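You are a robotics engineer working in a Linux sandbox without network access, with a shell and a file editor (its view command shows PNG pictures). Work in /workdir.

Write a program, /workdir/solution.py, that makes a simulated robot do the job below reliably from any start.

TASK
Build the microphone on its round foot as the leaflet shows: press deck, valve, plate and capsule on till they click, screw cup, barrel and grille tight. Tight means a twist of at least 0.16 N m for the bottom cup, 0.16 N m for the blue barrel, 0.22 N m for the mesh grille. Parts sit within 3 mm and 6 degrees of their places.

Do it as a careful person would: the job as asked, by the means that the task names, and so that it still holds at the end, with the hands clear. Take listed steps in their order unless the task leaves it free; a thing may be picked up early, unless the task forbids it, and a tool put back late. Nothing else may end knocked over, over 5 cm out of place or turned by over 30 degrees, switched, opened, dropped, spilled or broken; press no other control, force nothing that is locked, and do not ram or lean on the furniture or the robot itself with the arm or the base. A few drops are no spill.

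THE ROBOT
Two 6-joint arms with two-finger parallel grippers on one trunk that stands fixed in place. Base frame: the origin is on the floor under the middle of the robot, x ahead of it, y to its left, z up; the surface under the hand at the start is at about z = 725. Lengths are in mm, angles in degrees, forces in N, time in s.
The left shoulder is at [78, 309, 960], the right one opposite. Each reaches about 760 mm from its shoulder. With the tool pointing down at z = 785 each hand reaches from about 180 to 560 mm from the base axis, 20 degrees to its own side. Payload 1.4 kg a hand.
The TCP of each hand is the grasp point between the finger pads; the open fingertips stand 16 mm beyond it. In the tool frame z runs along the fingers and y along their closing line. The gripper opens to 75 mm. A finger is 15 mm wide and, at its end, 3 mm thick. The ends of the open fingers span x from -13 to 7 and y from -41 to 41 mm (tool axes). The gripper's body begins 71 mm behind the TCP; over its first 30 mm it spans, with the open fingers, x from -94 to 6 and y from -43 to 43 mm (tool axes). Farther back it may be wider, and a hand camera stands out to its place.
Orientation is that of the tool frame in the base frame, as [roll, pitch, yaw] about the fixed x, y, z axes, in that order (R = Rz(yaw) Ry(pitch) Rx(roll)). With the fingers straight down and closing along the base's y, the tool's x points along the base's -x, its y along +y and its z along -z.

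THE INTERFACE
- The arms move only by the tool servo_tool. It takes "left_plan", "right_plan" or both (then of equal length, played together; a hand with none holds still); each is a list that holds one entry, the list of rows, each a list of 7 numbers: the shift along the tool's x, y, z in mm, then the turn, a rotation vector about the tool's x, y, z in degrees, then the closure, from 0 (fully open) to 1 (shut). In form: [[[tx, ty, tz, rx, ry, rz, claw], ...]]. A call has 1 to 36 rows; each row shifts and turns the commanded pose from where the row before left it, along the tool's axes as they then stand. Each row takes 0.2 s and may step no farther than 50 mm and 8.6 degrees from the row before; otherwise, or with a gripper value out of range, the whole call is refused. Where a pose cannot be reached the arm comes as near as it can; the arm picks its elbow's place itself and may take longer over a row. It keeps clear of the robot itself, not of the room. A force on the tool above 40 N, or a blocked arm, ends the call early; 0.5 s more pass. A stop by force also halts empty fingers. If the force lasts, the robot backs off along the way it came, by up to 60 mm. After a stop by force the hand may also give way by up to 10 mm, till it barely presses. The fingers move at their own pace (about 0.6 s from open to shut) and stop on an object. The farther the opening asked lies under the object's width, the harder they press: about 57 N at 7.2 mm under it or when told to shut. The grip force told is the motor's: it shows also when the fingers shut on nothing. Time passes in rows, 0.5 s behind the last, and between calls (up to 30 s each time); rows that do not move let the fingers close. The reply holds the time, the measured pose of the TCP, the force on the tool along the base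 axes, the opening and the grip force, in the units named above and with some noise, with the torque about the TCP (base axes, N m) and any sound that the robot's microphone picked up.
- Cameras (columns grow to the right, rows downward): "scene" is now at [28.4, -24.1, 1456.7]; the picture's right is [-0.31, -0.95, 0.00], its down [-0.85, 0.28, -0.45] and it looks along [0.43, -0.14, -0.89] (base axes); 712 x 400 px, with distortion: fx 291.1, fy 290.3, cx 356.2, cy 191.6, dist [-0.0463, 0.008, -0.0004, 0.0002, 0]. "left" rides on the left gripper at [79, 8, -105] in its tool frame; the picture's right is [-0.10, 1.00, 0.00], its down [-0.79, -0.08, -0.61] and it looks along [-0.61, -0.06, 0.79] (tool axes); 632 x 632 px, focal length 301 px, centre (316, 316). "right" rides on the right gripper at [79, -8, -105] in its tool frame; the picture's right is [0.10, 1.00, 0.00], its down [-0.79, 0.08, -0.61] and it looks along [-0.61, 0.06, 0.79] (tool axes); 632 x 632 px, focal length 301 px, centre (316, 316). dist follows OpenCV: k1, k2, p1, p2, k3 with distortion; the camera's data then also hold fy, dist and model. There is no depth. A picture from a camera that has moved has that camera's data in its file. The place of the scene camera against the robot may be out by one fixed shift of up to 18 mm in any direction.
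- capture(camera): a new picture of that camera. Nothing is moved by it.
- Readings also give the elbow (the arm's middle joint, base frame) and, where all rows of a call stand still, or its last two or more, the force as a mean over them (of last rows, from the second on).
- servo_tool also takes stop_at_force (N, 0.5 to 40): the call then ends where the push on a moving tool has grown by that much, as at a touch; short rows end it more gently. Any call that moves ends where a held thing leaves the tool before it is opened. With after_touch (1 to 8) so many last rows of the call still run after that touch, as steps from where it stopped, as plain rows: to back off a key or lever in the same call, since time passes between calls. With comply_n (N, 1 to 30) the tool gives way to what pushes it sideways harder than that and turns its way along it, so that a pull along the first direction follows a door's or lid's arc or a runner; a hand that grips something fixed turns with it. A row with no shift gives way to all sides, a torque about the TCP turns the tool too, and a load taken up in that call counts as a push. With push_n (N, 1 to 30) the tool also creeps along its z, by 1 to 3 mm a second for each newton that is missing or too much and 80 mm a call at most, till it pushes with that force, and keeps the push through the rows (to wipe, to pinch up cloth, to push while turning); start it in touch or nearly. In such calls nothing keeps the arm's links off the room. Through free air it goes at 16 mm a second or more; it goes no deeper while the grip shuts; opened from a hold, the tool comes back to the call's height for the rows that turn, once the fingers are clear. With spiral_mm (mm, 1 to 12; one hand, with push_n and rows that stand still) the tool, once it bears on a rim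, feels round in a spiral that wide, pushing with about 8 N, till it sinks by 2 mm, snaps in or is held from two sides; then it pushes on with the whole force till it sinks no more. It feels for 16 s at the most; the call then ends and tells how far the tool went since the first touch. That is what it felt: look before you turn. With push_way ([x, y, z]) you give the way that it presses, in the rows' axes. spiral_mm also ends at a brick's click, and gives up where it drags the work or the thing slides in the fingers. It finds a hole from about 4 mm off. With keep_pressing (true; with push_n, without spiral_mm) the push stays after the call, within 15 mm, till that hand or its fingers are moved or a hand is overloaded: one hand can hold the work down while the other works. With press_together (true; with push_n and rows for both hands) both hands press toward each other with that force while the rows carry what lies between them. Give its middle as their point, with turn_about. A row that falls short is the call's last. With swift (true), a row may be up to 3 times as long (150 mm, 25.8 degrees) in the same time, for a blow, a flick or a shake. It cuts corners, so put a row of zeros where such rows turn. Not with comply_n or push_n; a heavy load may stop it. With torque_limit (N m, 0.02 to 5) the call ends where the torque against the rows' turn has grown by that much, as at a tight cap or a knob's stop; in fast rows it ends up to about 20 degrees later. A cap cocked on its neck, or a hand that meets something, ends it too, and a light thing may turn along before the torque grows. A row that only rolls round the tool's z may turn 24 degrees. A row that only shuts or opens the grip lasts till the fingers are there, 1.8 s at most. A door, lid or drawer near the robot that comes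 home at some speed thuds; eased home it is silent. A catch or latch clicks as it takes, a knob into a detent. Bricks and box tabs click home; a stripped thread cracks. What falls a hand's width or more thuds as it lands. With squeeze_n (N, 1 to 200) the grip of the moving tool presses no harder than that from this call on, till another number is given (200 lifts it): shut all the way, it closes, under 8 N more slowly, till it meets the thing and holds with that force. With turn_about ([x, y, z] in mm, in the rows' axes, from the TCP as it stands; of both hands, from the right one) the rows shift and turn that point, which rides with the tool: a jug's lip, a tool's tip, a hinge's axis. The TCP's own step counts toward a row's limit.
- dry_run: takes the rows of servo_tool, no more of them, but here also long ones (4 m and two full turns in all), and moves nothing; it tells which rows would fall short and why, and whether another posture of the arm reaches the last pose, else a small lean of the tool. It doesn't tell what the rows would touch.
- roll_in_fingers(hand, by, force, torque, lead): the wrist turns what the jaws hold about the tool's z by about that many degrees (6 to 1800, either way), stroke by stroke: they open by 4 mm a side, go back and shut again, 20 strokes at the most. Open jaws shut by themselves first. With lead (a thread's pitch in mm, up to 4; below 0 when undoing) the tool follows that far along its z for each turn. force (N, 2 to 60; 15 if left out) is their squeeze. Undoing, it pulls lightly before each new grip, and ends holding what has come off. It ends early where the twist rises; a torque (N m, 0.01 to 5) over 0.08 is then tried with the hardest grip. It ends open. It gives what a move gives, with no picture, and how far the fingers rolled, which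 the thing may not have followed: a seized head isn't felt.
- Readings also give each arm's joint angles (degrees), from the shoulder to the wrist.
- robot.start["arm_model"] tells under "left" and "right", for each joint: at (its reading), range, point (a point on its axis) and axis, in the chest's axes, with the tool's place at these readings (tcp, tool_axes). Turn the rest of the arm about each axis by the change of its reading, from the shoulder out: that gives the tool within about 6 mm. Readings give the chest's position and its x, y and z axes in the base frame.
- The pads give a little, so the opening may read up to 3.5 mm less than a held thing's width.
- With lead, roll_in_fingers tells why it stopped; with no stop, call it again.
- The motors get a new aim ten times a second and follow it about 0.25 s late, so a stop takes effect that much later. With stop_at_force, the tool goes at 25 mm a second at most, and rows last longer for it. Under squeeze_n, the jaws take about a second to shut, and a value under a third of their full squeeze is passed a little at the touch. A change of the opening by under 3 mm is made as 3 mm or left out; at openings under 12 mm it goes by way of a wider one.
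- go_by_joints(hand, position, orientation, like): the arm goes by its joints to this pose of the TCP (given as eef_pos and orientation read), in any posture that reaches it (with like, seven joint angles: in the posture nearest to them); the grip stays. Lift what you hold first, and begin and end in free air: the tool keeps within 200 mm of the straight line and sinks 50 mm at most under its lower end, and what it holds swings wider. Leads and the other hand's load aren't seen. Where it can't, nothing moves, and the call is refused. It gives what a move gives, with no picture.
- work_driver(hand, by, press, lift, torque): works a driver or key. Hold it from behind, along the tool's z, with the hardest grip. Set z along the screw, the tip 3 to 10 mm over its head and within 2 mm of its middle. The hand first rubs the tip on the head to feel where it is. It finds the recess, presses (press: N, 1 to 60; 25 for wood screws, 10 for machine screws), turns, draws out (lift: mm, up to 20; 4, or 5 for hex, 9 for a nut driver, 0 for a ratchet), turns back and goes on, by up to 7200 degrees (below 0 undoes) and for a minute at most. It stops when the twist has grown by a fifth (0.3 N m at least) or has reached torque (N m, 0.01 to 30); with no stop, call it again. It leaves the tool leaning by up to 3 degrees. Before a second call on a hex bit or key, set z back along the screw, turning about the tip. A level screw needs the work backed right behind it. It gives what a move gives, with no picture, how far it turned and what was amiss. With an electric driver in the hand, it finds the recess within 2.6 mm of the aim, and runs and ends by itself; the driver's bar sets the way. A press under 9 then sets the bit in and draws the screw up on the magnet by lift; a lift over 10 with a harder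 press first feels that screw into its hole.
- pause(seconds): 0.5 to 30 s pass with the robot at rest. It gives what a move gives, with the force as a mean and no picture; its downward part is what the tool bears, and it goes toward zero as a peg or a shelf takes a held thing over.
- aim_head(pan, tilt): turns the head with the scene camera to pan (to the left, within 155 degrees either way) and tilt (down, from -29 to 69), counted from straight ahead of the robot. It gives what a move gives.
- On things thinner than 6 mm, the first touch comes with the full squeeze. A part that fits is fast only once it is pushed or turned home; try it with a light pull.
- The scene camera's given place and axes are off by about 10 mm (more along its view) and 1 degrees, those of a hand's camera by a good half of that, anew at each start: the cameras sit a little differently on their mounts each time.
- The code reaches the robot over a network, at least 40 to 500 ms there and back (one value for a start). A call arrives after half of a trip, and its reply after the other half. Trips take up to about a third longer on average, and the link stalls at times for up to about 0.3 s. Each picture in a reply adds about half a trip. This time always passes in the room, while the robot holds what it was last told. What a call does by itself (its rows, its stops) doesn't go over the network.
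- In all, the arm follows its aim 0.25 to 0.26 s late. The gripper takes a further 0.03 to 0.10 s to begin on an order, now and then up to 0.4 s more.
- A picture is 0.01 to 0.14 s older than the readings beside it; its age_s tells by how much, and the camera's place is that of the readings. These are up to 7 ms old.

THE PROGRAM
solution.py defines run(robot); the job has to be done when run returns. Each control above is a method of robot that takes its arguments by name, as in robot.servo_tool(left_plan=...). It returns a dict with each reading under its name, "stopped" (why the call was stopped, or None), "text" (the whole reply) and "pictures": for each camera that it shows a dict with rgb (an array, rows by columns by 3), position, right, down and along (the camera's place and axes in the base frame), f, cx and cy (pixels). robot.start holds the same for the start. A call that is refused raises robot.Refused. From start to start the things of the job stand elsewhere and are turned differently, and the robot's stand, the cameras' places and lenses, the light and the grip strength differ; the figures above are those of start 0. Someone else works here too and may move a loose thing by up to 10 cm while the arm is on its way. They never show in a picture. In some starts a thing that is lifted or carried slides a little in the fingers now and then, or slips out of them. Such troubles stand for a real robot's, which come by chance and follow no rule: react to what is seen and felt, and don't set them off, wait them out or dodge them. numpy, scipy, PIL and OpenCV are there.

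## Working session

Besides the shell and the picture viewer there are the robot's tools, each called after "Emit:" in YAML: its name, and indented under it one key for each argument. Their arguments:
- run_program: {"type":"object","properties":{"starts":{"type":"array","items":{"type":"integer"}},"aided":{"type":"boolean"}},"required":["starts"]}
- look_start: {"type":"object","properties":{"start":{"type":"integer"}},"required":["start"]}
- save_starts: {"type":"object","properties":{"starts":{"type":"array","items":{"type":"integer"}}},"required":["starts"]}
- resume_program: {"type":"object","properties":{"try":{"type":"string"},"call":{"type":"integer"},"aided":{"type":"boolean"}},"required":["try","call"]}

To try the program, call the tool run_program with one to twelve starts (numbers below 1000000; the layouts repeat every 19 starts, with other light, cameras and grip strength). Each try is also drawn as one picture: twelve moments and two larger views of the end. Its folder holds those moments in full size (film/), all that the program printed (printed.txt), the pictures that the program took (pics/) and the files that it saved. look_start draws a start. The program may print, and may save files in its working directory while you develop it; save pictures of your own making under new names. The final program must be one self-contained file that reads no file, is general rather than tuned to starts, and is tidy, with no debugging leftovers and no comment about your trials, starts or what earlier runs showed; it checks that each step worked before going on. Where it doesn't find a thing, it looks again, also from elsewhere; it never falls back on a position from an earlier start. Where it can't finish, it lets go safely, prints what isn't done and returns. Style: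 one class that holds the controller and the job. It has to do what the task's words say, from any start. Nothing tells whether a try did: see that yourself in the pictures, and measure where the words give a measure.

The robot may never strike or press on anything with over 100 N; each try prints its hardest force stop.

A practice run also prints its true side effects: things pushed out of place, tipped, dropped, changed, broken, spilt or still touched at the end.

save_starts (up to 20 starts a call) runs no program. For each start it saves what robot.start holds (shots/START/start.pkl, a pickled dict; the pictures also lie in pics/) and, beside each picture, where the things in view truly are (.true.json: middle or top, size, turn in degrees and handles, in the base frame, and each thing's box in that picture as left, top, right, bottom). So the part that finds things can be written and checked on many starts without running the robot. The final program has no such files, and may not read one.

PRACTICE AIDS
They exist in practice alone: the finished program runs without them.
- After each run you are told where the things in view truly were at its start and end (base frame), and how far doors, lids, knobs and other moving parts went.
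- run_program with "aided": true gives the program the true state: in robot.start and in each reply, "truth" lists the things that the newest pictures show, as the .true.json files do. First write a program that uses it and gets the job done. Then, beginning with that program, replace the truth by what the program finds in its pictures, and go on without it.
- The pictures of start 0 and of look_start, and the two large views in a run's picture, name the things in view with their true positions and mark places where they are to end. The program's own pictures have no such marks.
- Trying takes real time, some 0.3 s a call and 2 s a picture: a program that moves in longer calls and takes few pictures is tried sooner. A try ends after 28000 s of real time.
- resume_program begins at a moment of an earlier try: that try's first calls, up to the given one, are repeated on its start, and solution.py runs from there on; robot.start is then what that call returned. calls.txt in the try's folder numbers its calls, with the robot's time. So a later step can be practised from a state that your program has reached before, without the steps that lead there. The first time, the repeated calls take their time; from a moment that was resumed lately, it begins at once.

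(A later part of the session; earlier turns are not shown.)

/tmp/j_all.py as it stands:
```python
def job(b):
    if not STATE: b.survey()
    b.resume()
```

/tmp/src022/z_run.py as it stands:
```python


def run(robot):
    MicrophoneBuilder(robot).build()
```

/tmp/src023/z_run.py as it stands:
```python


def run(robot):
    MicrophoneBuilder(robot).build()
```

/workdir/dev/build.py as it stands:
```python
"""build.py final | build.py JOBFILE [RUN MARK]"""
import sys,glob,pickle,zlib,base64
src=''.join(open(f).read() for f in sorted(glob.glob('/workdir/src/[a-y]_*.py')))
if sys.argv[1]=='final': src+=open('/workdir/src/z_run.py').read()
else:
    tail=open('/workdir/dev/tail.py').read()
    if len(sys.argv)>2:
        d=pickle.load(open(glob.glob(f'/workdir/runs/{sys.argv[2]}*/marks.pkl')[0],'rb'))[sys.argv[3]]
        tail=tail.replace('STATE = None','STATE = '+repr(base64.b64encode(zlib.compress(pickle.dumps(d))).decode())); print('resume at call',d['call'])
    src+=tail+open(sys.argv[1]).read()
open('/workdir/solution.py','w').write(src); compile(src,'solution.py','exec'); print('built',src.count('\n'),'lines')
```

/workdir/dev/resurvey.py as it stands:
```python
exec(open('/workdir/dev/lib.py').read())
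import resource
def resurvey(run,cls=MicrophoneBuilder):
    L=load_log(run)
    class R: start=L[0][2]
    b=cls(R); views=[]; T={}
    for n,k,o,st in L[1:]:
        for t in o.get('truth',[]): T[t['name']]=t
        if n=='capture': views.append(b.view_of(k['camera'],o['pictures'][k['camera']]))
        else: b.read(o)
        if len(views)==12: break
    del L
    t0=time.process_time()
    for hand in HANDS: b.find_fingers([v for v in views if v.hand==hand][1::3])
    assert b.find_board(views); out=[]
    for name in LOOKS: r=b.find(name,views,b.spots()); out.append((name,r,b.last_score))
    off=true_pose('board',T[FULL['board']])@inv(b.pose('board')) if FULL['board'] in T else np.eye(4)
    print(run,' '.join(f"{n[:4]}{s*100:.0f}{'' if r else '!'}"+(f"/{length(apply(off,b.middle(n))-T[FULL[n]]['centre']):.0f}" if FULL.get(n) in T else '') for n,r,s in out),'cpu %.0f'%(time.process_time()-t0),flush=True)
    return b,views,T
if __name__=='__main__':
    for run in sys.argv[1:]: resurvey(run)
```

```bash
cd /workdir && (OMP_NUM_THREADS=1 python dev/resurvey.py 023_start89 > /tmp/f1.txt 2>&1 &) ; time OMP_NUM_THREADS=1 python dev/resurvey.py 023_start91 2>&1 | tail -8; sleep 10; cat /tmp/f1.txt | tail -8; cat /tmp/t1.py
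```

```text
023_start91 foot42/3 ring33/3 wind26/5 card24/3 tran39/2 caps30/4 barr35/5 plat46/4 rack29 cup34/3 deck35/3 gril30/7 valv33/4 stan43 cpu 55
023_start89 foot39/3 ring34/2 wind38/4 card24/3 tran45/4 caps36/1 barr34/6 plat42/3 rack24 cup34/5 deck39/4 gril23/5 valv29/4 stan46 cpu 47
exec(open('/workdir/dev/lib.py').read())
def st(L,c):
    n,k,o,s=L[c]
    for t in s['things'].values(): t.pop('shape',None)
    b,v,o=state_at(L,c); 
    for a in ('pins','fell'):
        if not hasattr(b,a): setattr(b,a,0)
    return b,v,o
if __name__=='__main__':
  for run,calls in (('022_start85',[277]),('022_start87',[795,796,797,798,799]),('022_start77',[619])):
    L=load_log(run)
    for c in calls:
        if L[c][0]!='capture': continue
        b,v,o=st(L,c)
        held=[a.held for a in b.arms.values() if a.held]
        if not held: print(run,c,'none held'); continue
        name=held[0]; p=b.pose(name); t=time.time()
        b.observe(v,v.hand); r=b.observe(v,name); s0=v.found.get(name); b.mind_slide(v,name)
        print(run,c,v.hand,name,b.things[name].holder,r,s0,v.found.get(name),apply(b.pose(name)-p,b.things[name].middle),gap(p,b.pose(name))[3:]/RAD,'%.1fs'%(time.time()-t))
real	0m57.264s
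user	0m53.415s
sys	0m3.057s
```

```bash
cd /workdir && cat src/m_est.py src/m_find.py
```

```text
class MicrophoneBuilder:
    """The controller of both arms, and the job."""

    def __init__(self, robot):
        self.robot = robot
        self.arms = {hand: Record(slot=30 * k, errors=np.zeros((5, 6)), q=np.zeros(6), motors=np.zeros(6), way=np.zeros(6),
                                  closure=0.0, held=None, load=0.0, load_point=(0, 0, 0), blue=np.float32([110, 140, 160]))
                     for k, hand in enumerate(HANDS)}
        self.fitted, self.handled, self.in_step = [], set(), None
        self.fast, self.fell, self.pins = False, False, 0
        self.random = np.random.default_rng(0)
        self.start_filter()
        self.read(robot.start)
        for arm in self.arms.values():
            arm.aim = arm.motors

    # ------------------------------------------------------------ where the arms and things truly are

    def start_filter(self):
        """Each arm's errors: its base, joint zeros, joint sag, camera mount and what changes with the posture.

        Together they leave the TCP near its reading over the table; the left arm fixes the base frame."""
        sigmas = []
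        for free in (0.001, 1):
            sigmas += [25, 25, 15, *(RAD * np.array([0.7, 0.7, free])), 0.6 * free, 0.7, 0.9, 2.8, 2.3, 2.3,
                       0.001, 0.05, 0.1, 0.3, 0.3, 0.3, 5, 5, 8, *[0.65 * RAD] * 3, *np.sqrt(DRIFT.diagonal())]
        self.things, self.cov = {}, np.diag(np.square(sigmas))
        for hand, sigma in zip(HANDS, ([0.5, 0.5, 3.5], [4.5, 7, 3.5])):
            T = tool_pose(hand, (400, SHOULDERS[hand][1] / 2, 785))
            rows = (adjoint(inv(frame(p=T[:3, 3]))) @ self.tool_rows(hand, inverse(hand, T)))[:3]
            self.correct(rows, np.diag(np.power(sigma, -2.0)), np.zeros(3))

    def read(self, reply):
        self.reply = reply
        self.listen(reply)
        for hand, arm in self.arms.items():
            T = frame(Rotation.from_euler("xyz", reply[hand + "_orientation"], degrees=True).as_matrix(),
                      reply[hand + "_eef_pos"])
            motors = inverse(hand, T, reach=np.inf)
            self.fade_drift(hand, np.exp(-np.abs(motors - arm.motors).max() / 15))
            arm.motors, arm.q = motors, arm.q.clip(motors - BACKLASH, motors + BACKLASH)
            arm.width, arm.force = reply[hand + "_gripper_width"], np.array(reply[hand + "_force"])

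    def listen(self, reply):
        """Notes the snap of a part that clicks home, the pop of one that comes off again, and the thud of a fall."""
        heard = reply.get("heard", "")
        self.fell |= "thud" in heard
        self.fast = (self.fast or "snap" in heard or "click" in heard) and heard.rfind("pop") <= heard.rfind("snap")

    def fade_drift(self, hand, kept):
        arm = self.arms[hand]
        k = slice(arm.slot + 24, arm.slot + 30)
        arm.errors[4] *= kept
        self.cov[k] *= kept
        self.cov[:, k] *= kept
        self.cov[k, k] += (1 - kept ** 2) * DRIFT

    def base(self, hand):
        return frame(p=SHOULDERS[hand]) @ nudge(self.arms[hand].errors[0]) @ frame(p=-SHOULDERS[hand])

    def bent(self, hand, q):
        """By how much the links stand off the joint readings."""
        arm = self.arms[hand]
        levers = sag_levers(hand, q)
        if arm.load:
            levers = levers + joint_torques(hand, q, arm.load_point, -UP * arm.load) / 1000
        return arm.errors[1] + (SAG + arm.errors[2]) * levers + 0.12 * np.tanh(levers / 0.14) * [0, 0, 0, 1, 1, 1]

    def tool(self, hand, q=None):
        q = self.arms[hand].q if q is None else q
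        return self.base(hand) @ forward(hand, q + self.bent(hand, q)) @ nudge(self.arms[hand].errors[4])

    def joints_for(self, hand, T):
        """The joint readings at which the tool truly has the pose T."""
        errors = self.arms[hand].errors
        q = inverse(hand, inv(self.base(hand)) @ T @ inv(nudge(errors[4])))
        return q - self.bent(hand, q - errors[1])

    def pose(self, name):
        if name in HANDS:
            return self.tool(name)
        thing = self.things[name]
        return self.pose(thing.holder) @ thing.pose if thing.holder else thing.pose

    def middle(self, name):
        return apply(self.pose(name), self.things[name].middle)

    def camera(self, view):
        return self.tool(view.hand, view.q[view.hand]) @ MOUNTS[view.hand] @ nudge(self.arms[view.hand].errors[3])

    def tool_rows(self, hand, q):
        """How the tool's true pose depends on the filter's state."""
        rows, k = np.zeros((6, len(self.cov))), self.arms[hand].slot
        joints = twists(hand, q + self.bent(hand, q)).T * RAD
        rows[:, k:k + 18] = np.hstack([adjoint(frame(p=SHOULDERS[hand])), joints, joints * sag_levers(hand, q)])
        rows[:, k + 24:k + 30] = adjoint(self.tool(hand, q))
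        return rows

    def pose_rows(self, name, q):
        """How the pose of a thing or hand depends on the filter's state."""
        if name in HANDS:
            return self.tool_rows(name, q[name])
        thing = self.things[name]
        rows = self.pose_rows(thing.holder, q) if thing.holder else np.zeros((6, len(self.cov)))
        rows[:, thing.slot:thing.slot + 6] += adjoint(self.pose(name))
        return rows

    def set_thing(self, name, pose, covariance, holder=None):
        """Starts the estimate of a thing afresh, in the frame of what holds it: a hand, the foot or nothing."""
        if name not in self.things:
            self.things[name] = Record(slot=len(self.cov), missed_at=[], **vars(model_of(name)))
            self.cov = np.pad(self.cov, (0, 6))
        thing = self.things[name]
        thing.pose, thing.holder, thing.lost, thing.shape = pose, holder, False, SHAPES[name]
        self.cov[thing.slot:thing.slot + 6] = self.cov[:, thing.slot:thing.slot + 6] = 0
        self.add_doubt(name, covariance)

    def add_doubt(self, name, covariance):
        k = slice(self.things[name].slot, self.things[name].slot + 6)
        counts = np.array([1, 1, 1, 1, 1, name not in ROUND])
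        self.cov[k, k] += covariance * np.outer(counts, counts)

    def correct(self, rows, information, pull):
        """A Kalman update, in information form, from a measurement of the rows."""
        shared = self.cov @ rows.T
        gain = shared @ np.linalg.inv(np.eye(len(rows)) + information @ rows @ shared)
        self.cov -= gain @ information @ shared.T
        self.cov = (self.cov + self.cov.T) / 2
        self.shift_state(gain @ pull)
        return gain @ pull

    def shift_state(self, step):
        for arm in self.arms.values():
            arm.errors += step[arm.slot:arm.slot + 30].reshape(5, 6)
        for thing in self.things.values():
            thing.pose = thing.pose @ nudge(step[thing.slot:thing.slot + 6])

    # ------------------------------------------------------------ looking

    def view_of(self, hand, picture):
        view = make_view(picture["rgb"], picture["f"], np.array([picture["cx"], picture["cy"]]) - 0.5)
        view.hand, view.q = hand, {h: arm.q for h, arm in self.arms.items()}
        view.grippers = {h: gripper(arm.width) for h, arm in self.arms.items()}
        return view

    def photograph(self, hand):
        reply = self.robot.capture(camera=hand)
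        self.listen(reply)
        return self.view_of(hand, reply["pictures"][hand])

    def blockers(self, view, name):
        """All that may stand in front of a thing, with poses in the camera's frame."""
        back = inv(self.camera(view))
        return ([(view.grippers[h], back @ self.tool(h, view.q[h])) for h in HANDS if h != name]
                + [(t.shape, back @ self.pose(n)) for n, t in self.things.items()
                   if n not in (name, "board") and not t.lost])

    def as_seen(self, view, name):
        """A thing's pose in the camera's frame, and how that depends on the filter's state."""
        camera, k = self.camera(view), self.arms[view.hand].slot
        rows = self.pose_rows(name, view.q) - self.pose_rows(view.hand, view.q)
        rows[:, k + 18:k + 24] -= adjoint(camera)
        pose = self.tool(name, view.q[name]) if name in HANDS else self.pose(name)
        return inv(camera) @ pose, adjoint(inv(pose)) @ rows

    def compare(self, view, name, doubt=0):
        """Matches a thing, or the camera's own fingers, near its estimate; None if too little is in view."""
        seen, rows = self.as_seen(view, name)
        shape = view.grippers[name] if name in HANDS else self.things[name].shape
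        blockers = self.blockers(view, name)
        points = visible_edges(view, shape, seen, blockers)[0]
        if len(points) < 20:
            return None
        floor = model_doubt(seen, points)
        prior = rows @ self.cov @ rows.T + floor + doubt
        fit = match(view_for(view, name), shape, seen, prior, blockers)
        return fit and Record(rows=rows, floor=floor, prior=prior, **vars(fit))

    def observe(self, view, name, least=0.3):
        """Learns from a thing's match if that is good, and tells whether it is."""
        fit = self.compare(view, name)
        if not fit or fit.score < (0.6 if name in HANDS else least) or fit.surprise > 25:
            return False
        self.learn(view, name, fit)
        return True

    def learn(self, view, name, fit):
        soften = np.linalg.inv(np.eye(6) + fit.information @ fit.floor)
        self.correct(fit.rows, soften @ fit.information, soften @ (fit.information + np.linalg.inv(fit.prior)) @ fit.x)
        view.found[name] = fit.score

    def find_fingers(self, views):
        """The first measure of a camera's place on its hand; it is least sure along the view."""
        hand, tries = views[0].hand, []
        mount = self.arms[hand].errors[3]
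        for view in views:
            for mount[2] in (-18, -9, 0, 9, 18):
                tries.append((self.compare(view, hand).score, mount[2], view))
        _, mount[2], view = max(tries, key=lambda entry: entry[0])
        self.observe(view, hand)

    def revisit(self, view):
        """Makes an earlier picture usable: what changes with the posture is unknown for it."""
        self.fade_drift(view.hand, 0)
        return view

    def pixels_of(self, view, points):
        """The pixel indices of points given in the base frame, and whether the camera sees them past its own hand."""
        back = inv(self.camera(view))
        seen, own = apply(back, points), back @ self.tool(view.hand, view.q[view.hand])
        free = in_picture(view, seen)
        free[free] = ~hidden(view.grippers[view.hand], apply(inv(own), seen[free]), inv(own)[:3, 3])
        return pixel_indices(view, project(view, seen)), free

    def rim_offsets(self, view, reach):
        """How far out the blue ends at points of the board's rim, and how that depends on the filter's state."""
        points, directions = SHAPES["board"][0].edges[::4, :3], SHAPES["board"][0].edges[::4, 3:6]
        outward = np.cross(directions, UP)
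        outward *= np.sign((outward * points).sum(1))[:, None]
        probes = points[:, None] + np.linspace(-reach, reach, 24)[:, None] * outward[:, None]
        pixels, free = self.pixels_of(view, apply(self.pose("board"), probes))
        offsets = (2 * view.blue[pixels].mean(1) - 1) * reach
        seen, rows = self.as_seen(view, "board")
        slopes = pixel_slopes(view, seen, points, edge_normals(apply(seen, points), directions @ seen[:3, :3].T))
        gain = (slopes[:, :3] * outward).sum(1)
        k = free.all(1) & (np.abs(gain) > 0.4)
        return offsets[k], slopes[k] / gain[k, None] @ rows

    def find_board(self, views):
        """Finds the blue board, whose rim gives the first calibration of both arms."""
        grid = np.stack(np.meshgrid(np.arange(200, 850, 5), np.arange(-550, 500, 5), TABLE_Z, indexing="ij"), -1)[:, :, 0]
        votes = np.zeros(grid.shape[:2])
        for view in views:
            self.observe(view, view.hand)
            blue = cv2.blur(blueness(view.rgb), (3, 3))
            view.blue = (blue / np.median(np.r_[blue[blue > 0.03], 0.2]) * 4 - 0.5).clip(0, 1)
            pixels, free = self.pixels_of(view, grid)
            votes += (2 * view.blue[pixels] - 1) * free
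        fits = cv2.blur(np.tanh(votes), (136, 60), borderType=cv2.BORDER_CONSTANT)
        if fits.max() < 0.4:
            return False
        self.set_thing("board", frame(p=grid.reshape(-1, 3)[fits.argmax()]), spread([15, 15, 0], [0, 0, 1.5]))
        prior, step = self.cov, np.zeros(len(self.cov))
        for reach in np.repeat([45, 25, 14, 8, 5], 3):
            offsets, rows = map(np.concatenate, zip(*(self.rim_offsets(view, reach) for view in views)))
            weighted = rows.T * (1 - (offsets / reach) ** 2) ** 2 / ((0.3 * reach) ** 2 + offsets ** 2)
            self.shift_state(-step)
            self.cov = prior.copy()
            step = self.correct(np.eye(len(step)), weighted @ rows, weighted @ (offsets + rows @ step))
        return True

    def cover(self, view, shape, pose):
        """Leaves what a shape covers in a view out of searches."""
        seen = inv(self.camera(view)) @ pose
        for body in shape:
            points = apply(seen, body_points(body))
            pixels = project(view, points[points[:, 2] > 10]).clip(-3000, 3000).astype(np.int32)
            if len(pixels) > 2 and not body.clear:
                cv2.fillConvexPoly(view.open, cv2.convexHull(pixels), 0)
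                cv2.polylines(view.open, [cv2.convexHull(pixels)], True, 0, 3)

    def prepare(self, view, name):
        """Marks the pixels that may show a thing: they have its colours and show nothing known."""
        view.open = np.pad(np.ones((2 * view.centre - 9).astype(int)[::-1], np.uint8), 5)
        for hand in HANDS:
            self.cover(view, view.grippers[hand], self.tool(hand, view.q[hand]))
        for other, thing in self.things.items():
            if other not in (name, "board") and thing.holder != name and not thing.lost:
                self.cover(view, thing.shape, self.pose(other))
        rim = apply(inv(self.camera(view)) @ self.pose("board"), SHAPES["board"][0].edges[:, :3] + [[[0, 0, 0]], [[0, 0, -12]]])
        for u, v in project(view, rim[in_picture(view, rim)]).astype(int).tolist():
            cv2.circle(view.open, (u, v), 4, 0, -1)
        pixels, free = self.pixels_of(view, apply(self.pose("board"), np.mgrid[-140:141:20, -330:331:20, 12:13].T))
        arm = self.arms[view.hand]
        if free.sum() > 40:
            arm.blue = np.median(view.rgb[pixels][free], 0).astype(np.float32) + 10
        if name != "grille":
            view.odds = colour_odds(view, LOOKS[name][0], arm.blue)

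    def at_rest(self, name, states):
        """Resting poses from x, y, heading, tilt, roll and the tip over the board's edge; and which are near that edge."""
        thing, board = model_of(name), self.pose("board")
        x, y, yaw, tilt, roll, tip = states.T
        local = apply(inv(board), np.c_[x, y, 0 * x])[:, :2]
        beyond = np.abs(local) - [150, 340]
        outward = heading(np.sign(local) * (beyond == beyond.max(1)[:, None])) + heading(board[:3, 0])
        at_edge = np.abs(beyond.max(1)) < thing.radius
        R = (turn("z", outward) @ turn("y", tip.clip(0, 50) * at_edge) @ turn("z", yaw - outward)
             @ turn("x", tilt) @ turn("z", roll * (tilt == 90) * (name == "deck")))
        poses = frame(R, np.c_[x, y, 0 * x] - R @ thing.middle)
        hull = apply(inv(board) @ poses, thing.hull)
        floor = 12 * (1 - (np.abs(hull[..., :2]) - [150, 340]).max(-1) / 2).clip(0, 1)
        return rise((floor - hull[..., 2]).max(1)) @ poses, at_edge

    def likeliest(self, name, views, spots):
        """The resting pose near the spots that fits the views best, found by rounds of random tries."""
        random, thing = self.random, model_of(name)
        tilts = LOOKS[name][1] + LOOKS[name][2] * (name in self.handled)
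        views = [view_for(view, name) for view in views]
        for view in views:
            self.prepare(view, name)
        backs = [inv(self.camera(view)) for view in views]
        evidence, count, window = -1, 0.3, (int(0.6 * thing.radius) + 30 * (name == "ring") + 5,) * 2
        for view, back in zip(views, backs):
            pixels = pixel_indices(view, project(view, apply(back, spots)))
            evidence += np.log(cv2.blur(view.odds * view.open, window)[pixels] + 0.02) * view.open[pixels]
            count += view.open[pixels]
        odds, n = np.exp(2.5 * evidence / count), 6000
        states = np.c_[spots[random.choice(len(spots), n, p=odds / odds.sum()), :2] + random.normal(0, 5, (n, 2)),
                       random.uniform(0, 360, n), random.choice(tilts, n), random.uniform(0, 360, n),
                       random.uniform(-45, 45, n)]
        for stage, size in enumerate((5, 3, 2, 1.5, 1, 0.7, 0)):
            poses, at_edge = self.at_rest(name, states)
            edges, edge_weight, colour, colour_weight = sum(
                template_scores(view, name, back @ poses, 2.5 if stage < 3 else 1) for view, back in zip(views, backs))
            scores = edges / (edge_weight + 0.3) + 0.25 * colour / (colour_weight + 0.3) - 0.015 * at_edge * (states[:, 5] > 0)
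            order = np.argsort(-scores)
            if not size:
                pose = poses[order[0]]
                firm = pose[2, 2] > 0.999 and not at_edge[order[0]] and name not in ("valve", "card")
                doubt = ([2.5, 2.5, 0.4], [0.5, 0.5, 4]) if firm else ([3, 3, 2], 5)
                return Record(pose=pose, doubt=level_spread(pose, thing.middle, *doubt), score=scores[order[0]])
            kinds = np.unique(np.round(states[order, :4] / [14, 14, 90, 30]), axis=0, return_index=True)[1]
            best = states[order[np.sort(kinds)[:100 // 2 ** stage + 3]]]
            tries = random.normal(0, size, (1200 // len(best), *best.shape)) * ([1, 1, 0, 0, 0, 0] + np.array([0, 0, 70, 0, 70, 70]) / thing.radius)
            states = np.r_[best, (best + tries).reshape(-1, 6)]

    def spots(self, around=(0, 0), reach=np.inf, spared=0):
        """Points over the board and the table in front of it, within a reach of a place but not right at it."""
        x, y = self.pose("board")[:2, 3]
        spots = np.mgrid[196:x + 140:6, y - 420:y + 421:6, TABLE_Z + 23:TABLE_Z + 24].reshape(3, -1).T
        spots = spots[shape_distance(CLUTTER, apply(inv(self.pose("board")), spots), 30) > 20]
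        distances = length(spots[:, :2] - around[:2])
        return spots[(distances < reach + distances.min()) & (distances >= spared)]

    def find(self, name, views, spots):
        """Searches the views for a thing; True if the best guess is good enough."""
        found = self.likeliest(name, views, spots)
        if name in self.fitted:
            found.pose[:3, :3] = self.pose(name)[:3, :3]
        self.set_thing(name, found.pose, found.doubt)
        self.last_score = found.score
        self.pins *= name != "valve"
        near = sorted(views, key=lambda view: length(self.middle(name) - self.camera(view)[:3, 3]))[:6]
        seen = any([self.observe(self.revisit(view), name) for view in near])
        self.things[name].lost = found.score < (0.15 if seen else 0.25)
        return not self.things[name].lost

    def reconsider(self, view, name):
        """Takes up a pose near by that fits a close view clearly better than the estimate; True if there is one."""
        thing, back = self.things[name], inv(self.camera(view))
        rival = self.likeliest(name, [view], self.spots(self.middle(name), 125))
        fit = match(view_for(view, name), thing.shape, back @ rival.pose, rival.doubt, self.blockers(view, name))
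        self.rival = rival.score, fit and fit.score
        if not fit or rival.score < 0.15 or fit.score < view.found.get(name, 0.23) + 0.07:
            return False
        self.set_thing(name, rival.pose @ nudge(fit.x), rival.doubt)
        self.observe(view, name)
        self.pins *= name != "valve"
        return True

    def weigh_ends(self, view):
        """Adds to the evidence that the valve's pins are at the end where its estimate has them."""
        seen, blockers = inv(self.camera(view)) @ self.pose("valve"), self.blockers(view, "valve")
        fits = [match(view, SHAPES["valve"], pose, level_spread(pose, END_FOR_END[:3, 3] / 2, 1.5, 2), blockers)
                for pose in (seen, seen @ END_FOR_END)]
        if all(fits):
            broadside = np.sin(lean(inv(seen)[:3, 3]) * RAD) ** 2
            self.pins += broadside * (pin_evidence(view, seen) + 15 * (fits[0].score - fits[1].score))

    def check_pins(self, view):
        """Turns the estimate of a lying valve end for end if the evidence is against it; True if so."""
        thing = self.things["valve"]
        if thing.pose[2, 2] > 0.7:
            self.pins = 5
        if self.pins >= 0:
            return False
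        self.pins, pose = -self.pins, thing.pose @ END_FOR_END
        self.set_thing("valve", pose, level_spread(pose, thing.middle, 2, 3))
        self.observe(view, "valve")
        return True

    def check_guides(self, view):
        """Turns the estimate of the deck to where a view from above shows its guides, if that is clearly elsewhere."""
        seen, blockers, scores = inv(self.camera(view)) @ self.pose("deck"), self.blockers(view, "deck"), []
        if lean(inv(seen)[:3, 3] - 15 * UP) > 55:
            return
        for pose in seen @ spin(np.arange(0, 360, 6)):
            points, directions, weights = visible_edges(view, SHAPES["deck"], pose, blockers)
            normals = edge_normals(apply(pose, points), directions @ pose[:3, :3].T)
            weights = weights * (points[:, 2] > 15.6)
            scores.append(map_scores(view, project(view, apply(pose, points)), normals, 1) @ weights / (weights.sum() + 10))
            if scores[0] > 0.15:
                return
        if max(scores) > max(0.15, 2 * scores[0]):
            self.stack("deck", self.pose("deck") @ spin(6 * np.argmax(scores)), spread([0.7, 0.7, 1], [1.5, 1.5, 3]))
            self.observe(view, "deck")
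```

```bash
cd /workdir && python dev/build.py /tmp/j_all.py && rm -rf /tmp/src024 && cp -r src /tmp/src024 && df -h /workdir | tail -1
```

```text
built 2295 lines
/dev/vda        252G   12G   70G  14% /
```

Emit:
run_program:
  starts: [96,97,98,99,100,101,102,103]
  aided: true

```text
start 96: the program ran to its end; ended at 1642 s after 910 calls; force stops 0; side effects: none; picture: runs/024_start96/film.png
truly, at the start (base frame, mm): round microphone foot middle [576.0, -99.0, 761.0], turned 111.0 degrees; copper transformer middle [500.0, 199.0, 748.0], turned 48.0 degrees; green circuit card middle [461.0, 198.0, 767.0], turned -90.0 degrees; red trim ring middle [586.0, -305.0, 741.0], turned -116.0 degrees; yellow windscreen middle [421.0, -327.0, 764.0], turned 8.0 degrees; bottom cup middle [460.0, 125.0, 751.0], turned -90.0 degrees; valve deck middle [561.0, 98.0, 752.0], turned 28.0 degrees; slim glass valve middle [586.0, 209.0, 746.0], turned 152.0 degrees; blue barrel middle [386.0, 249.0, 748.0], turned 102.0 degrees; capsule plate middle [371.0, -4.0, 736.0], turned 166.0 degrees; gold capsule middle [539.0, 10.0, 745.0], turned 11.0 degrees; mesh grille middle [386.0, -220.0, 754.0], turned -179.0 degrees; teal t-shirt middle [553.0, 465.0, 760.0], its own corners (two of the hem, then the upper outer ends) [[473.0, 471.0, 727.0], [552.0, 491.0, 726.0], [571.0, 367.0, 726.0], [493.0, 538.0, 728.0]], the middle of its top edge [646.0, 413.0, 727.0], 18% lying open; red synth plug middle [450.0, -426.0, 744.0], turned 0.0 degrees; red synth plug middle [487.0, -426.0, 744.0], turned 0.0 degrees; microphone parts board middle [570.0, -30.0, 737.0], turned -90.0 degrees
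truly, at the end (base frame, mm): round microphone foot middle [279.0, -23.0, 749.0], turned 142.0 degrees; red trim ring middle [279.0, -23.0, 878.0], turned -64.0 degrees; yellow windscreen middle [279.0, -23.0, 931.0], turned 69.0 degrees; bottom cup middle [279.0, -23.0, 779.0], turned -123.0 degrees; blue barrel middle [279.0, -23.0, 837.0], turned 12.0 degrees; mesh grille middle [279.0, -23.0, 915.0], turned -138.0 degrees; red synth plug middle [450.0, -426.0, 744.0], turned 0.0 degrees; red synth plug middle [487.0, -426.0, 744.0], turned 0.0 degrees; blue synth plug middle [524.0, -426.0, 744.0], turned 0.0 degrees; red synth lead middle [469.0, -550.0, 740.0]; teal t-shirt middle [553.0, 465.0, 760.0], its own corners (two of the hem, then the upper outer ends) [[473.0, 471.0, 727.0], [552.0, 491.0, 726.0], [571.0, 367.0, 726.0], [493.0, 538.0, 728.0]], the middle of its top edge [646.0, 413.0, 727.0], 18% lying open; blue synth plug middle [561.0, -426.0, 744.0], turned 0.0 degrees; blue synth lead middle [543.0, -550.0, 740.0]; green synth plug middle [598.0, -426.0, 744.0], turned 0.0 degrees; wide lead board middle [580.0, -513.0, 731.0], turned 0.0 degrees; green synth plug middle [635.0, -426.0, 744.0], turned 0.0 degrees
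> built 1641.6
> last mark ['windscreen_done'] 1641.6 MB 541 cpu 267

start 97: the program ran to its end; ended at 2032 s after 888 calls; force stops 0; side effects: none; picture: runs/024_start97/film.png
truly, at the start (base frame, mm): round microphone foot middle [635.0, 57.0, 761.0], turned -99.0 degrees; copper transformer middle [521.0, 111.0, 748.0], turned -88.0 degrees; green circuit card middle [461.0, 248.0, 767.0], turned -90.0 degrees; red trim ring middle [551.0, -223.0, 741.0], turned 19.0 degrees; yellow windscreen middle [360.0, -232.0, 752.0], turned -26.0 degrees; bottom cup middle [614.0, 227.0, 751.0], turned 176.0 degrees; valve deck middle [552.0, 204.0, 752.0], turned 75.0 degrees; slim glass valve middle [463.0, 181.0, 746.0], turned -30.0 degrees; blue barrel middle [387.0, 157.0, 755.0], turned -127.0 degrees; capsule plate middle [467.0, 78.0, 748.0], turned -4.0 degrees; gold capsule middle [533.0, -91.0, 745.0], turned -92.0 degrees; mesh grille middle [379.0, -330.0, 748.0], turned 68.0 degrees; microphone parts board middle [570.0, 20.0, 737.0], turned -90.0 degrees; red synth plug middle [450.0, -376.0, 744.0], turned 0.0 degrees; red synth plug middle [487.0, -376.0, 744.0], turned 0.0 degrees; teal t-shirt middle [553.0, 515.0, 760.0], its own corners (two of the hem, then the upper outer ends) [[473.0, 521.0, 727.0], [552.0, 541.0, 726.0], [571.0, 417.0, 726.0], [493.0, 588.0, 728.0]], the middle of its top edge [646.0, 463.0, 727.0], 18% lying open
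truly, at the end (base frame, mm): round microphone foot middle [282.0, -28.0, 749.0], turned -143.0 degrees; red trim ring middle [281.0, -27.0, 878.0], turned 66.0 degrees; yellow windscreen middle [281.0, -29.0, 931.0], turned 8.0 degrees; bottom cup middle [282.0, -28.0, 779.0], turned 164.0 degrees; blue barrel middle [282.0, -28.0, 837.0], turned -42.0 degrees; mesh grille middle [282.0, -28.0, 915.0], turned 46.0 degrees; red synth plug middle [450.0, -376.0, 744.0], turned 0.0 degrees; red synth plug middle [487.0, -376.0, 744.0], turned 0.0 degrees; red synth lead middle [469.0, -500.0, 740.0]; blue synth plug middle [524.0, -376.0, 744.0], turned 0.0 degrees; blue synth plug middle [561.0, -376.0, 744.0], turned 0.0 degrees; teal t-shirt middle [553.0, 515.0, 760.0], its own corners (two of the hem, then the upper outer ends) [[473.0, 521.0, 727.0], [552.0, 541.0, 726.0], [571.0, 417.0, 726.0], [493.0, 588.0, 728.0]], the middle of its top edge [646.0, 463.0, 727.0], 18% lying open; blue synth lead middle [543.0, -500.0, 740.0]; green synth plug middle [598.0, -376.0, 744.0], turned 0.0 degrees; wide lead board middle [580.0, -463.0, 731.0], turned 0.0 degrees; green synth plug middle [635.0, -376.0, 744.0], turned 0.0 degrees
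> built 2031.7
> last mark ['windscreen_done'] 2031.7 MB 541 cpu 328

start 98: the program ran to its end; ended at 2075 s after 1035 calls; force stops 0; side effects: none; picture: runs/024_start98/film.png
truly, at the start (base frame, mm): round microphone foot middle [552.0, -1.0, 761.0], turned 14.0 degrees; copper transformer middle [577.0, 208.0, 748.0], turned 75.0 degrees; green circuit card middle [411.0, 248.0, 767.0], turned -90.0 degrees; red trim ring middle [509.0, -276.0, 741.0], turned -70.0 degrees; yellow windscreen middle [306.0, -249.0, 752.0], turned 177.0 degrees; bottom cup middle [410.0, 175.0, 751.0], turned -90.0 degrees; valve deck middle [516.0, 164.0, 752.0], turned 118.0 degrees; slim glass valve middle [431.0, 81.0, 746.0], turned -89.0 degrees; blue barrel middle [328.0, 316.0, 753.0], turned 138.0 degrees; capsule plate middle [359.0, -34.0, 743.0], turned 165.0 degrees; gold capsule middle [328.0, -114.0, 733.0], turned -73.0 degrees; mesh grille middle [410.0, -202.0, 770.0], turned -90.0 degrees; microphone parts board middle [520.0, 20.0, 737.0], turned -90.0 degrees; red synth plug middle [400.0, -376.0, 744.0], turned 0.0 degrees; red synth plug middle [437.0, -376.0, 744.0], turned 0.0 degrees; blue synth plug middle [474.0, -376.0, 744.0], turned 0.0 degrees
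truly, at the end (base frame, mm): round microphone foot middle [270.0, 3.0, 749.0], turned -48.0 degrees; red trim ring middle [270.0, 2.0, 878.0], turned -17.0 degrees; yellow windscreen middle [270.0, 2.0, 931.0], turned -173.0 degrees; bottom cup middle [270.0, 3.0, 779.0], turned -143.0 degrees; blue barrel middle [270.0, 3.0, 837.0], turned -85.0 degrees; mesh grille middle [270.0, 3.0, 915.0], turned -73.0 degrees; red synth plug middle [400.0, -376.0, 744.0], turned 0.0 degrees; red synth plug middle [437.0, -376.0, 744.0], turned 0.0 degrees; blue synth plug middle [474.0, -376.0, 744.0], turned 0.0 degrees; red synth lead middle [419.0, -500.0, 740.0]; blue synth plug middle [511.0, -376.0, 744.0], turned 0.0 degrees; teal t-shirt middle [503.0, 515.0, 760.0], its own corners (two of the hem, then the upper outer ends) [[423.0, 521.0, 727.0], [502.0, 541.0, 726.0], [521.0, 417.0, 726.0], [443.0, 588.0, 728.0]], the middle of its top edge [596.0, 463.0, 727.0], 18% lying open; blue synth lead middle [493.0, -500.0, 740.0]; green synth plug middle [548.0, -376.0, 744.0], turned 0.0 degrees; wide lead board middle [530.0, -463.0, 731.0], turned 0.0 degrees; green synth plug middle [585.0, -376.0, 744.0], turned 0.0 degrees
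> built 2075.1
> last mark ['windscreen_done'] 2075.1 MB 542 cpu 326

start 99: the program ran to its end; ended at 1783 s after 941 calls; force stops 0; side effects: none; picture: runs/024_start99/film.png
truly, at the start (base frame, mm): round microphone foot middle [575.0, 8.0, 761.0], turned 148.0 degrees; copper transformer middle [564.0, 135.0, 748.0], turned -138.0 degrees; green circuit card middle [411.0, 198.0, 767.0], turned -90.0 degrees; red trim ring middle [502.0, -268.0, 741.0], turned -107.0 degrees; yellow windscreen middle [410.0, -335.0, 764.0], turned -90.0 degrees; bottom cup middle [494.0, 202.0, 751.0], turned 92.0 degrees; valve deck middle [428.0, 146.0, 752.0], turned -105.0 degrees; slim glass valve middle [480.0, 142.0, 746.0], turned -138.0 degrees; blue barrel middle [226.0, 222.0, 749.0], turned 42.0 degrees; capsule plate middle [333.0, -52.0, 736.0], turned -59.0 degrees; gold capsule middle [530.0, -155.0, 745.0], turned 24.0 degrees; mesh grille middle [308.0, -210.0, 749.0], turned 167.0 degrees; teal t-shirt middle [503.0, 465.0, 760.0], its own corners (two of the hem, then the upper outer ends) [[423.0, 471.0, 727.0], [502.0, 491.0, 726.0], [521.0, 367.0, 726.0], [443.0, 538.0, 728.0]], the middle of its top edge [596.0, 413.0, 727.0], 18% lying open; red synth plug middle [400.0, -426.0, 744.0], turned 0.0 degrees; red synth plug middle [437.0, -426.0, 744.0], turned 0.0 degrees; microphone parts board middle [520.0, -30.0, 737.0], turned -90.0 degrees
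truly, at the end (base frame, mm): round microphone foot middle [280.0, -32.0, 749.0], turned -171.0 degrees; red trim ring middle [280.0, -32.0, 878.0], turned 28.0 degrees; yellow windscreen middle [280.0, -31.0, 931.0], turned -21.0 degrees; bottom cup middle [280.0, -32.0, 779.0], turned 58.0 degrees; blue barrel middle [280.0, -32.0, 837.0], turned 109.0 degrees; mesh grille middle [280.0, -32.0, 915.0], turned 172.0 degrees; red synth plug middle [400.0, -426.0, 744.0], turned 0.0 degrees; red synth plug middle [437.0, -426.0, 744.0], turned 0.0 degrees; blue synth plug middle [474.0, -426.0, 744.0], turned 0.0 degrees; teal t-shirt middle [503.0, 465.0, 760.0], its own corners (two of the hem, then the upper outer ends) [[423.0, 471.0, 727.0], [502.0, 491.0, 726.0], [521.0, 367.0, 726.0], [443.0, 538.0, 728.0]], the middle of its top edge [596.0, 413.0, 727.0], 18% lying open; red synth lead middle [419.0, -550.0, 740.0]; blue synth plug middle [511.0, -426.0, 744.0], turned 0.0 degrees; green synth plug middle [548.0, -426.0, 744.0], turned 0.0 degrees; blue synth lead middle [493.0, -550.0, 740.0]; wide lead board middle [530.0, -513.0, 731.0], turned 0.0 degrees; green synth plug middle [585.0, -426.0, 744.0], turned 0.0 degrees
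> built 1783.4
> last mark ['windscreen_done'] 1783.4 MB 542 cpu 356

start 100: the program ran to its end; ended at 2075 s after 1009 calls; force stops 0; side effects: none; picture: runs/024_start100/film.png
truly, at the start (base frame, mm): round microphone foot middle [587.0, -7.0, 761.0], turned 148.0 degrees; copper transformer middle [432.0, 69.0, 748.0], turned -39.0 degrees; green circuit card middle [411.0, 198.0, 767.0], turned -90.0 degrees; red trim ring middle [499.0, -311.0, 741.0], turned -17.0 degrees; yellow windscreen middle [318.0, -323.0, 752.0], turned 6.0 degrees; bottom cup middle [567.0, 126.0, 751.0], turned -97.0 degrees; valve deck middle [439.0, 134.0, 752.0], turned 175.0 degrees; slim glass valve middle [558.0, 193.0, 746.0], turned -155.0 degrees; blue barrel middle [315.0, 232.0, 748.0], turned -109.0 degrees; capsule plate middle [386.0, -44.0, 748.0], turned 174.0 degrees; gold capsule middle [345.0, -130.0, 733.0], turned 110.0 degrees; mesh grille middle [326.0, -210.0, 748.0], turned 159.0 degrees; teal t-shirt middle [503.0, 465.0, 760.0], its own corners (two of the hem, then the upper outer ends) [[423.0, 471.0, 727.0], [502.0, 491.0, 726.0], [521.0, 367.0, 726.0], [443.0, 538.0, 728.0]], the middle of its top edge [596.0, 413.0, 727.0], 18% lying open; microphone parts board middle [520.0, -30.0, 737.0], turned -90.0 degrees; red synth plug middle [400.0, -426.0, 744.0], turned 0.0 degrees; red synth plug middle [437.0, -426.0, 744.0], turned 0.0 degrees
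truly, at the end (base frame, mm): round microphone foot middle [262.0, -7.0, 749.0], turned 156.0 degrees; red trim ring middle [262.0, -7.0, 878.0], turned 18.0 degrees; yellow windscreen middle [261.0, -7.0, 931.0], turned 100.0 degrees; bottom cup middle [262.0, -7.0, 779.0], turned 170.0 degrees; blue barrel middle [262.0, -7.0, 837.0], turned -22.0 degrees; mesh grille middle [262.0, -7.0, 915.0], turned 42.0 degrees; red synth plug middle [400.0, -426.0, 744.0], turned 0.0 degrees; red synth plug middle [437.0, -426.0, 744.0], turned 0.0 degrees; blue synth plug middle [474.0, -426.0, 744.0], turned 0.0 degrees; teal t-shirt middle [503.0, 466.0, 759.0], its own corners (two of the hem, then the upper outer ends) [[423.0, 471.0, 727.0], [502.0, 491.0, 726.0], [521.0, 367.0, 726.0], [443.0, 538.0, 728.0]], the middle of its top edge [596.0, 413.0, 727.0], 18% lying open; red synth lead middle [419.0, -550.0, 740.0]; blue synth plug middle [511.0, -426.0, 744.0], turned 0.0 degrees; green synth plug middle [548.0, -426.0, 744.0], turned 0.0 degrees; blue synth lead middle [493.0, -550.0, 740.0]; wide lead board middle [530.0, -513.0, 731.0], turned 0.0 degrees; green synth plug middle [585.0, -426.0, 744.0], turned 0.0 degrees
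> built 2074.8
> last mark ['windscreen_done'] 2074.8 MB 541 cpu 337

start 101: the program ran to its end; ended at 1595 s after 842 calls; force stops 0; side effects: none; picture: runs/024_start101/film.png
truly, at the start (base frame, mm): round microphone foot middle [635.0, 31.0, 761.0], turned 162.0 degrees; copper transformer middle [624.0, 197.0, 748.0], turned -38.0 degrees; green circuit card middle [461.0, 248.0, 767.0], turned -90.0 degrees; red trim ring middle [575.0, -234.0, 741.0], turned 82.0 degrees; yellow windscreen middle [367.0, -281.0, 752.0], turned -137.0 degrees; bottom cup middle [529.0, 157.0, 751.0], turned 90.0 degrees; valve deck middle [539.0, 244.0, 752.0], turned -49.0 degrees; slim glass valve middle [484.0, 131.0, 746.0], turned 28.0 degrees; blue barrel middle [361.0, 313.0, 748.0], turned -78.0 degrees; capsule plate middle [409.0, 8.0, 743.0], turned 164.0 degrees; gold capsule middle [490.0, -123.0, 745.0], turned -127.0 degrees; mesh grille middle [452.0, -240.0, 761.0], turned -23.0 degrees; microphone parts board middle [570.0, 20.0, 737.0], turned -90.0 degrees; red synth plug middle [450.0, -376.0, 744.0], turned 0.0 degrees; red synth plug middle [487.0, -376.0, 744.0], turned 0.0 degrees; blue synth plug middle [524.0, -376.0, 744.0], turned 0.0 degrees
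truly, at the end (base frame, mm): round microphone foot middle [283.0, -25.0, 749.0], turned 113.0 degrees; red trim ring middle [283.0, -25.0, 878.0], turned 136.0 degrees; yellow windscreen middle [283.0, -25.0, 931.0], turned -85.0 degrees; bottom cup middle [283.0, -25.0, 779.0], turned 4.0 degrees; blue barrel middle [283.0, -25.0, 837.0], turned -173.0 degrees; mesh grille middle [283.0, -25.0, 915.0], turned -100.0 degrees; red synth plug middle [450.0, -376.0, 744.0], turned 0.0 degrees; red synth plug middle [487.0, -376.0, 744.0], turned 0.0 degrees; red synth lead middle [469.0, -500.0, 740.0]; blue synth plug middle [524.0, -376.0, 744.0], turned 0.0 degrees; blue synth plug middle [561.0, -376.0, 744.0], turned 0.0 degrees; blue synth lead middle [543.0, -500.0, 740.0]; teal t-shirt middle [553.0, 515.0, 760.0], its own corners (two of the hem, then the upper outer ends) [[473.0, 521.0, 727.0], [552.0, 541.0, 726.0], [571.0, 417.0, 726.0], [493.0, 588.0, 728.0]], the middle of its top edge [646.0, 463.0, 727.0], 18% lying open; green synth plug middle [598.0, -376.0, 744.0], turned 0.0 degrees; wide lead board middle [580.0, -463.0, 731.0], turned 0.0 degrees; green synth plug middle [635.0, -376.0, 744.0], turned 0.0 degrees
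> built 1595.0
> last mark ['windscreen_done'] 1595.0 MB 542 cpu 260

start 102: the program ran to its end; ended at 2393 s after 1095 calls; force stops 0; side effects: none; picture: runs/024_start102/film.png
truly, at the start (base frame, mm): round microphone foot middle [537.0, -26.0, 761.0], turned -150.0 degrees; copper transformer middle [475.0, 177.0, 748.0], turned 145.0 degrees; green circuit card middle [411.0, 198.0, 767.0], turned -90.0 degrees; red trim ring middle [549.0, -289.0, 741.0], turned 16.0 degrees; yellow windscreen middle [342.0, -291.0, 758.0], turned -178.0 degrees; bottom cup middle [554.0, 205.0, 751.0], turned -161.0 degrees; valve deck middle [577.0, 102.0, 752.0], turned -113.0 degrees; slim glass valve middle [424.0, 85.0, 746.0], turned -153.0 degrees; blue barrel middle [326.0, 214.0, 753.0], turned -120.0 degrees; capsule plate middle [358.0, 28.0, 743.0], turned 86.0 degrees; gold capsule middle [384.0, -32.0, 744.0], turned -62.0 degrees; mesh grille middle [314.0, -232.0, 748.0], turned -116.0 degrees; microphone parts board middle [520.0, -30.0, 737.0], turned -90.0 degrees; red synth plug middle [400.0, -426.0, 744.0], turned 0.0 degrees; red synth plug middle [437.0, -426.0, 744.0], turned 0.0 degrees; blue synth plug middle [474.0, -426.0, 744.0], turned 0.0 degrees
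truly, at the end (base frame, mm): round microphone foot middle [264.0, -31.0, 749.0], turned -150.0 degrees; red trim ring middle [264.0, -31.0, 878.0], turned 38.0 degrees; yellow windscreen middle [343.0, -291.0, 758.0], turned -179.0 degrees; bottom cup middle [264.0, -31.0, 779.0], turned 43.0 degrees; blue barrel middle [264.0, -31.0, 837.0], turned 138.0 degrees; mesh grille middle [264.0, -31.0, 915.0], turned -176.0 degrees; microphone parts board middle [520.0, -30.0, 737.0], turned -90.0 degrees; red synth plug middle [400.0, -426.0, 744.0], turned 0.0 degrees; red synth plug middle [437.0, -426.0, 744.0], turned 0.0 degrees; blue synth plug middle [474.0, -426.0, 744.0], turned 0.0 degrees; blue synth plug middle [511.0, -426.0, 744.0], turned 0.0 degrees; green synth plug middle [548.0, -426.0, 744.0], turned 0.0 degrees; red synth lead middle [419.0, -550.0, 740.0]; wide lead board middle [530.0, -513.0, 731.0], turned 0.0 degrees
TROUBLE 1031 RuntimeError("the grille isn't home") confirm:1895 < confirm:2240 < moun
TROUBLE 1065 RuntimeError("the grille isn't home") confirm:1895 < confirm:2240 < moun
TROUBLE 1095 RuntimeError("the grille isn't home") confirm:1895 < confirm:2240 < moun
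CRASH recover:2249 < persist:2086 < resume:2256 < job:2295 < run:2286 KeyError('too many troubles')
> last mark ['trouble1095'] 2391.2 MB 541 cpu 359

start 103: the program ran to its end; ended at 1603 s after 780 calls; force stops 0; side effects: pb mic grille is still touched; picture: runs/024_start103/film.png
truly, at the start (base frame, mm): round microphone foot middle [490.0, -30.0, 761.0], turned -90.0 degrees; copper transformer middle [450.0, 208.0, 748.0], turned -91.0 degrees; green circuit card middle [411.0, 198.0, 767.0], turned -90.0 degrees; red trim ring middle [574.0, -226.0, 741.0], turned 166.0 degrees; yellow windscreen middle [325.0, -298.0, 752.0], turned 136.0 degrees; bottom cup middle [410.0, 125.0, 751.0], turned -90.0 degrees; valve deck middle [519.0, 144.0, 752.0], turned -35.0 degrees; slim glass valve middle [504.0, 95.0, 746.0], turned 92.0 degrees; blue barrel middle [385.0, 282.0, 760.0], turned -56.0 degrees; capsule plate middle [324.0, -81.0, 736.0], turned -124.0 degrees; gold capsule middle [473.0, -164.0, 745.0], turned -54.0 degrees; mesh grille middle [311.0, -202.0, 748.0], turned -141.0 degrees; teal t-shirt middle [503.0, 465.0, 760.0], its own corners (two of the hem, then the upper outer ends) [[423.0, 471.0, 727.0], [502.0, 491.0, 726.0], [521.0, 367.0, 726.0], [443.0, 538.0, 728.0]], the middle of its top edge [596.0, 413.0, 727.0], 18% lying open; microphone parts board middle [520.0, -30.0, 737.0], turned -90.0 degrees; red synth plug middle [400.0, -426.0, 744.0], turned 0.0 degrees; red synth plug middle [437.0, -426.0, 744.0], turned 0.0 degrees
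truly, at the end (base frame, mm): round microphone foot middle [282.0, -29.0, 749.0], turned -63.0 degrees; red trim ring middle [282.0, -30.0, 878.0], turned -139.0 degrees; yellow windscreen middle [325.0, -298.0, 752.0], turned 136.0 degrees; bottom cup middle [282.0, -29.0, 779.0], turned -94.0 degrees; blue barrel middle [282.0, -29.0, 837.0], turned -164.0 degrees; capsule plate middle [282.0, -29.0, 897.0], turned -173.0 degrees; gold capsule middle [282.0, -29.0, 920.0], turned -152.0 degrees; mesh grille middle [282.0, -35.0, 985.0], turned -171.0 degrees; microphone parts board middle [520.0, -30.0, 737.0], turned -90.0 degrees; teal t-shirt middle [503.0, 465.0, 760.0], its own corners (two of the hem, then the upper outer ends) [[423.0, 471.0, 727.0], [502.0, 491.0, 726.0], [521.0, 367.0, 726.0], [443.0, 538.0, 728.0]], the middle of its top edge [596.0, 413.0, 727.0], 18% lying open
TROUBLE 724 RuntimeError("the grille isn't where it was") lose:1554 < sight:1547 < ap
TROUBLE 734 RuntimeError("the grille isn't where it was") lose:1554 < sight:1547 < ap
TROUBLE 780 RuntimeError("the grille doesn't lie right in the fingers") bring:1725 < 
CRASH recover:2249 < persist:2086 < resume:2256 < job:2295 < run:2286 KeyError('too many troubles')
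> last mark ['trouble780'] 1601.7 MB 542 cpu 293
```

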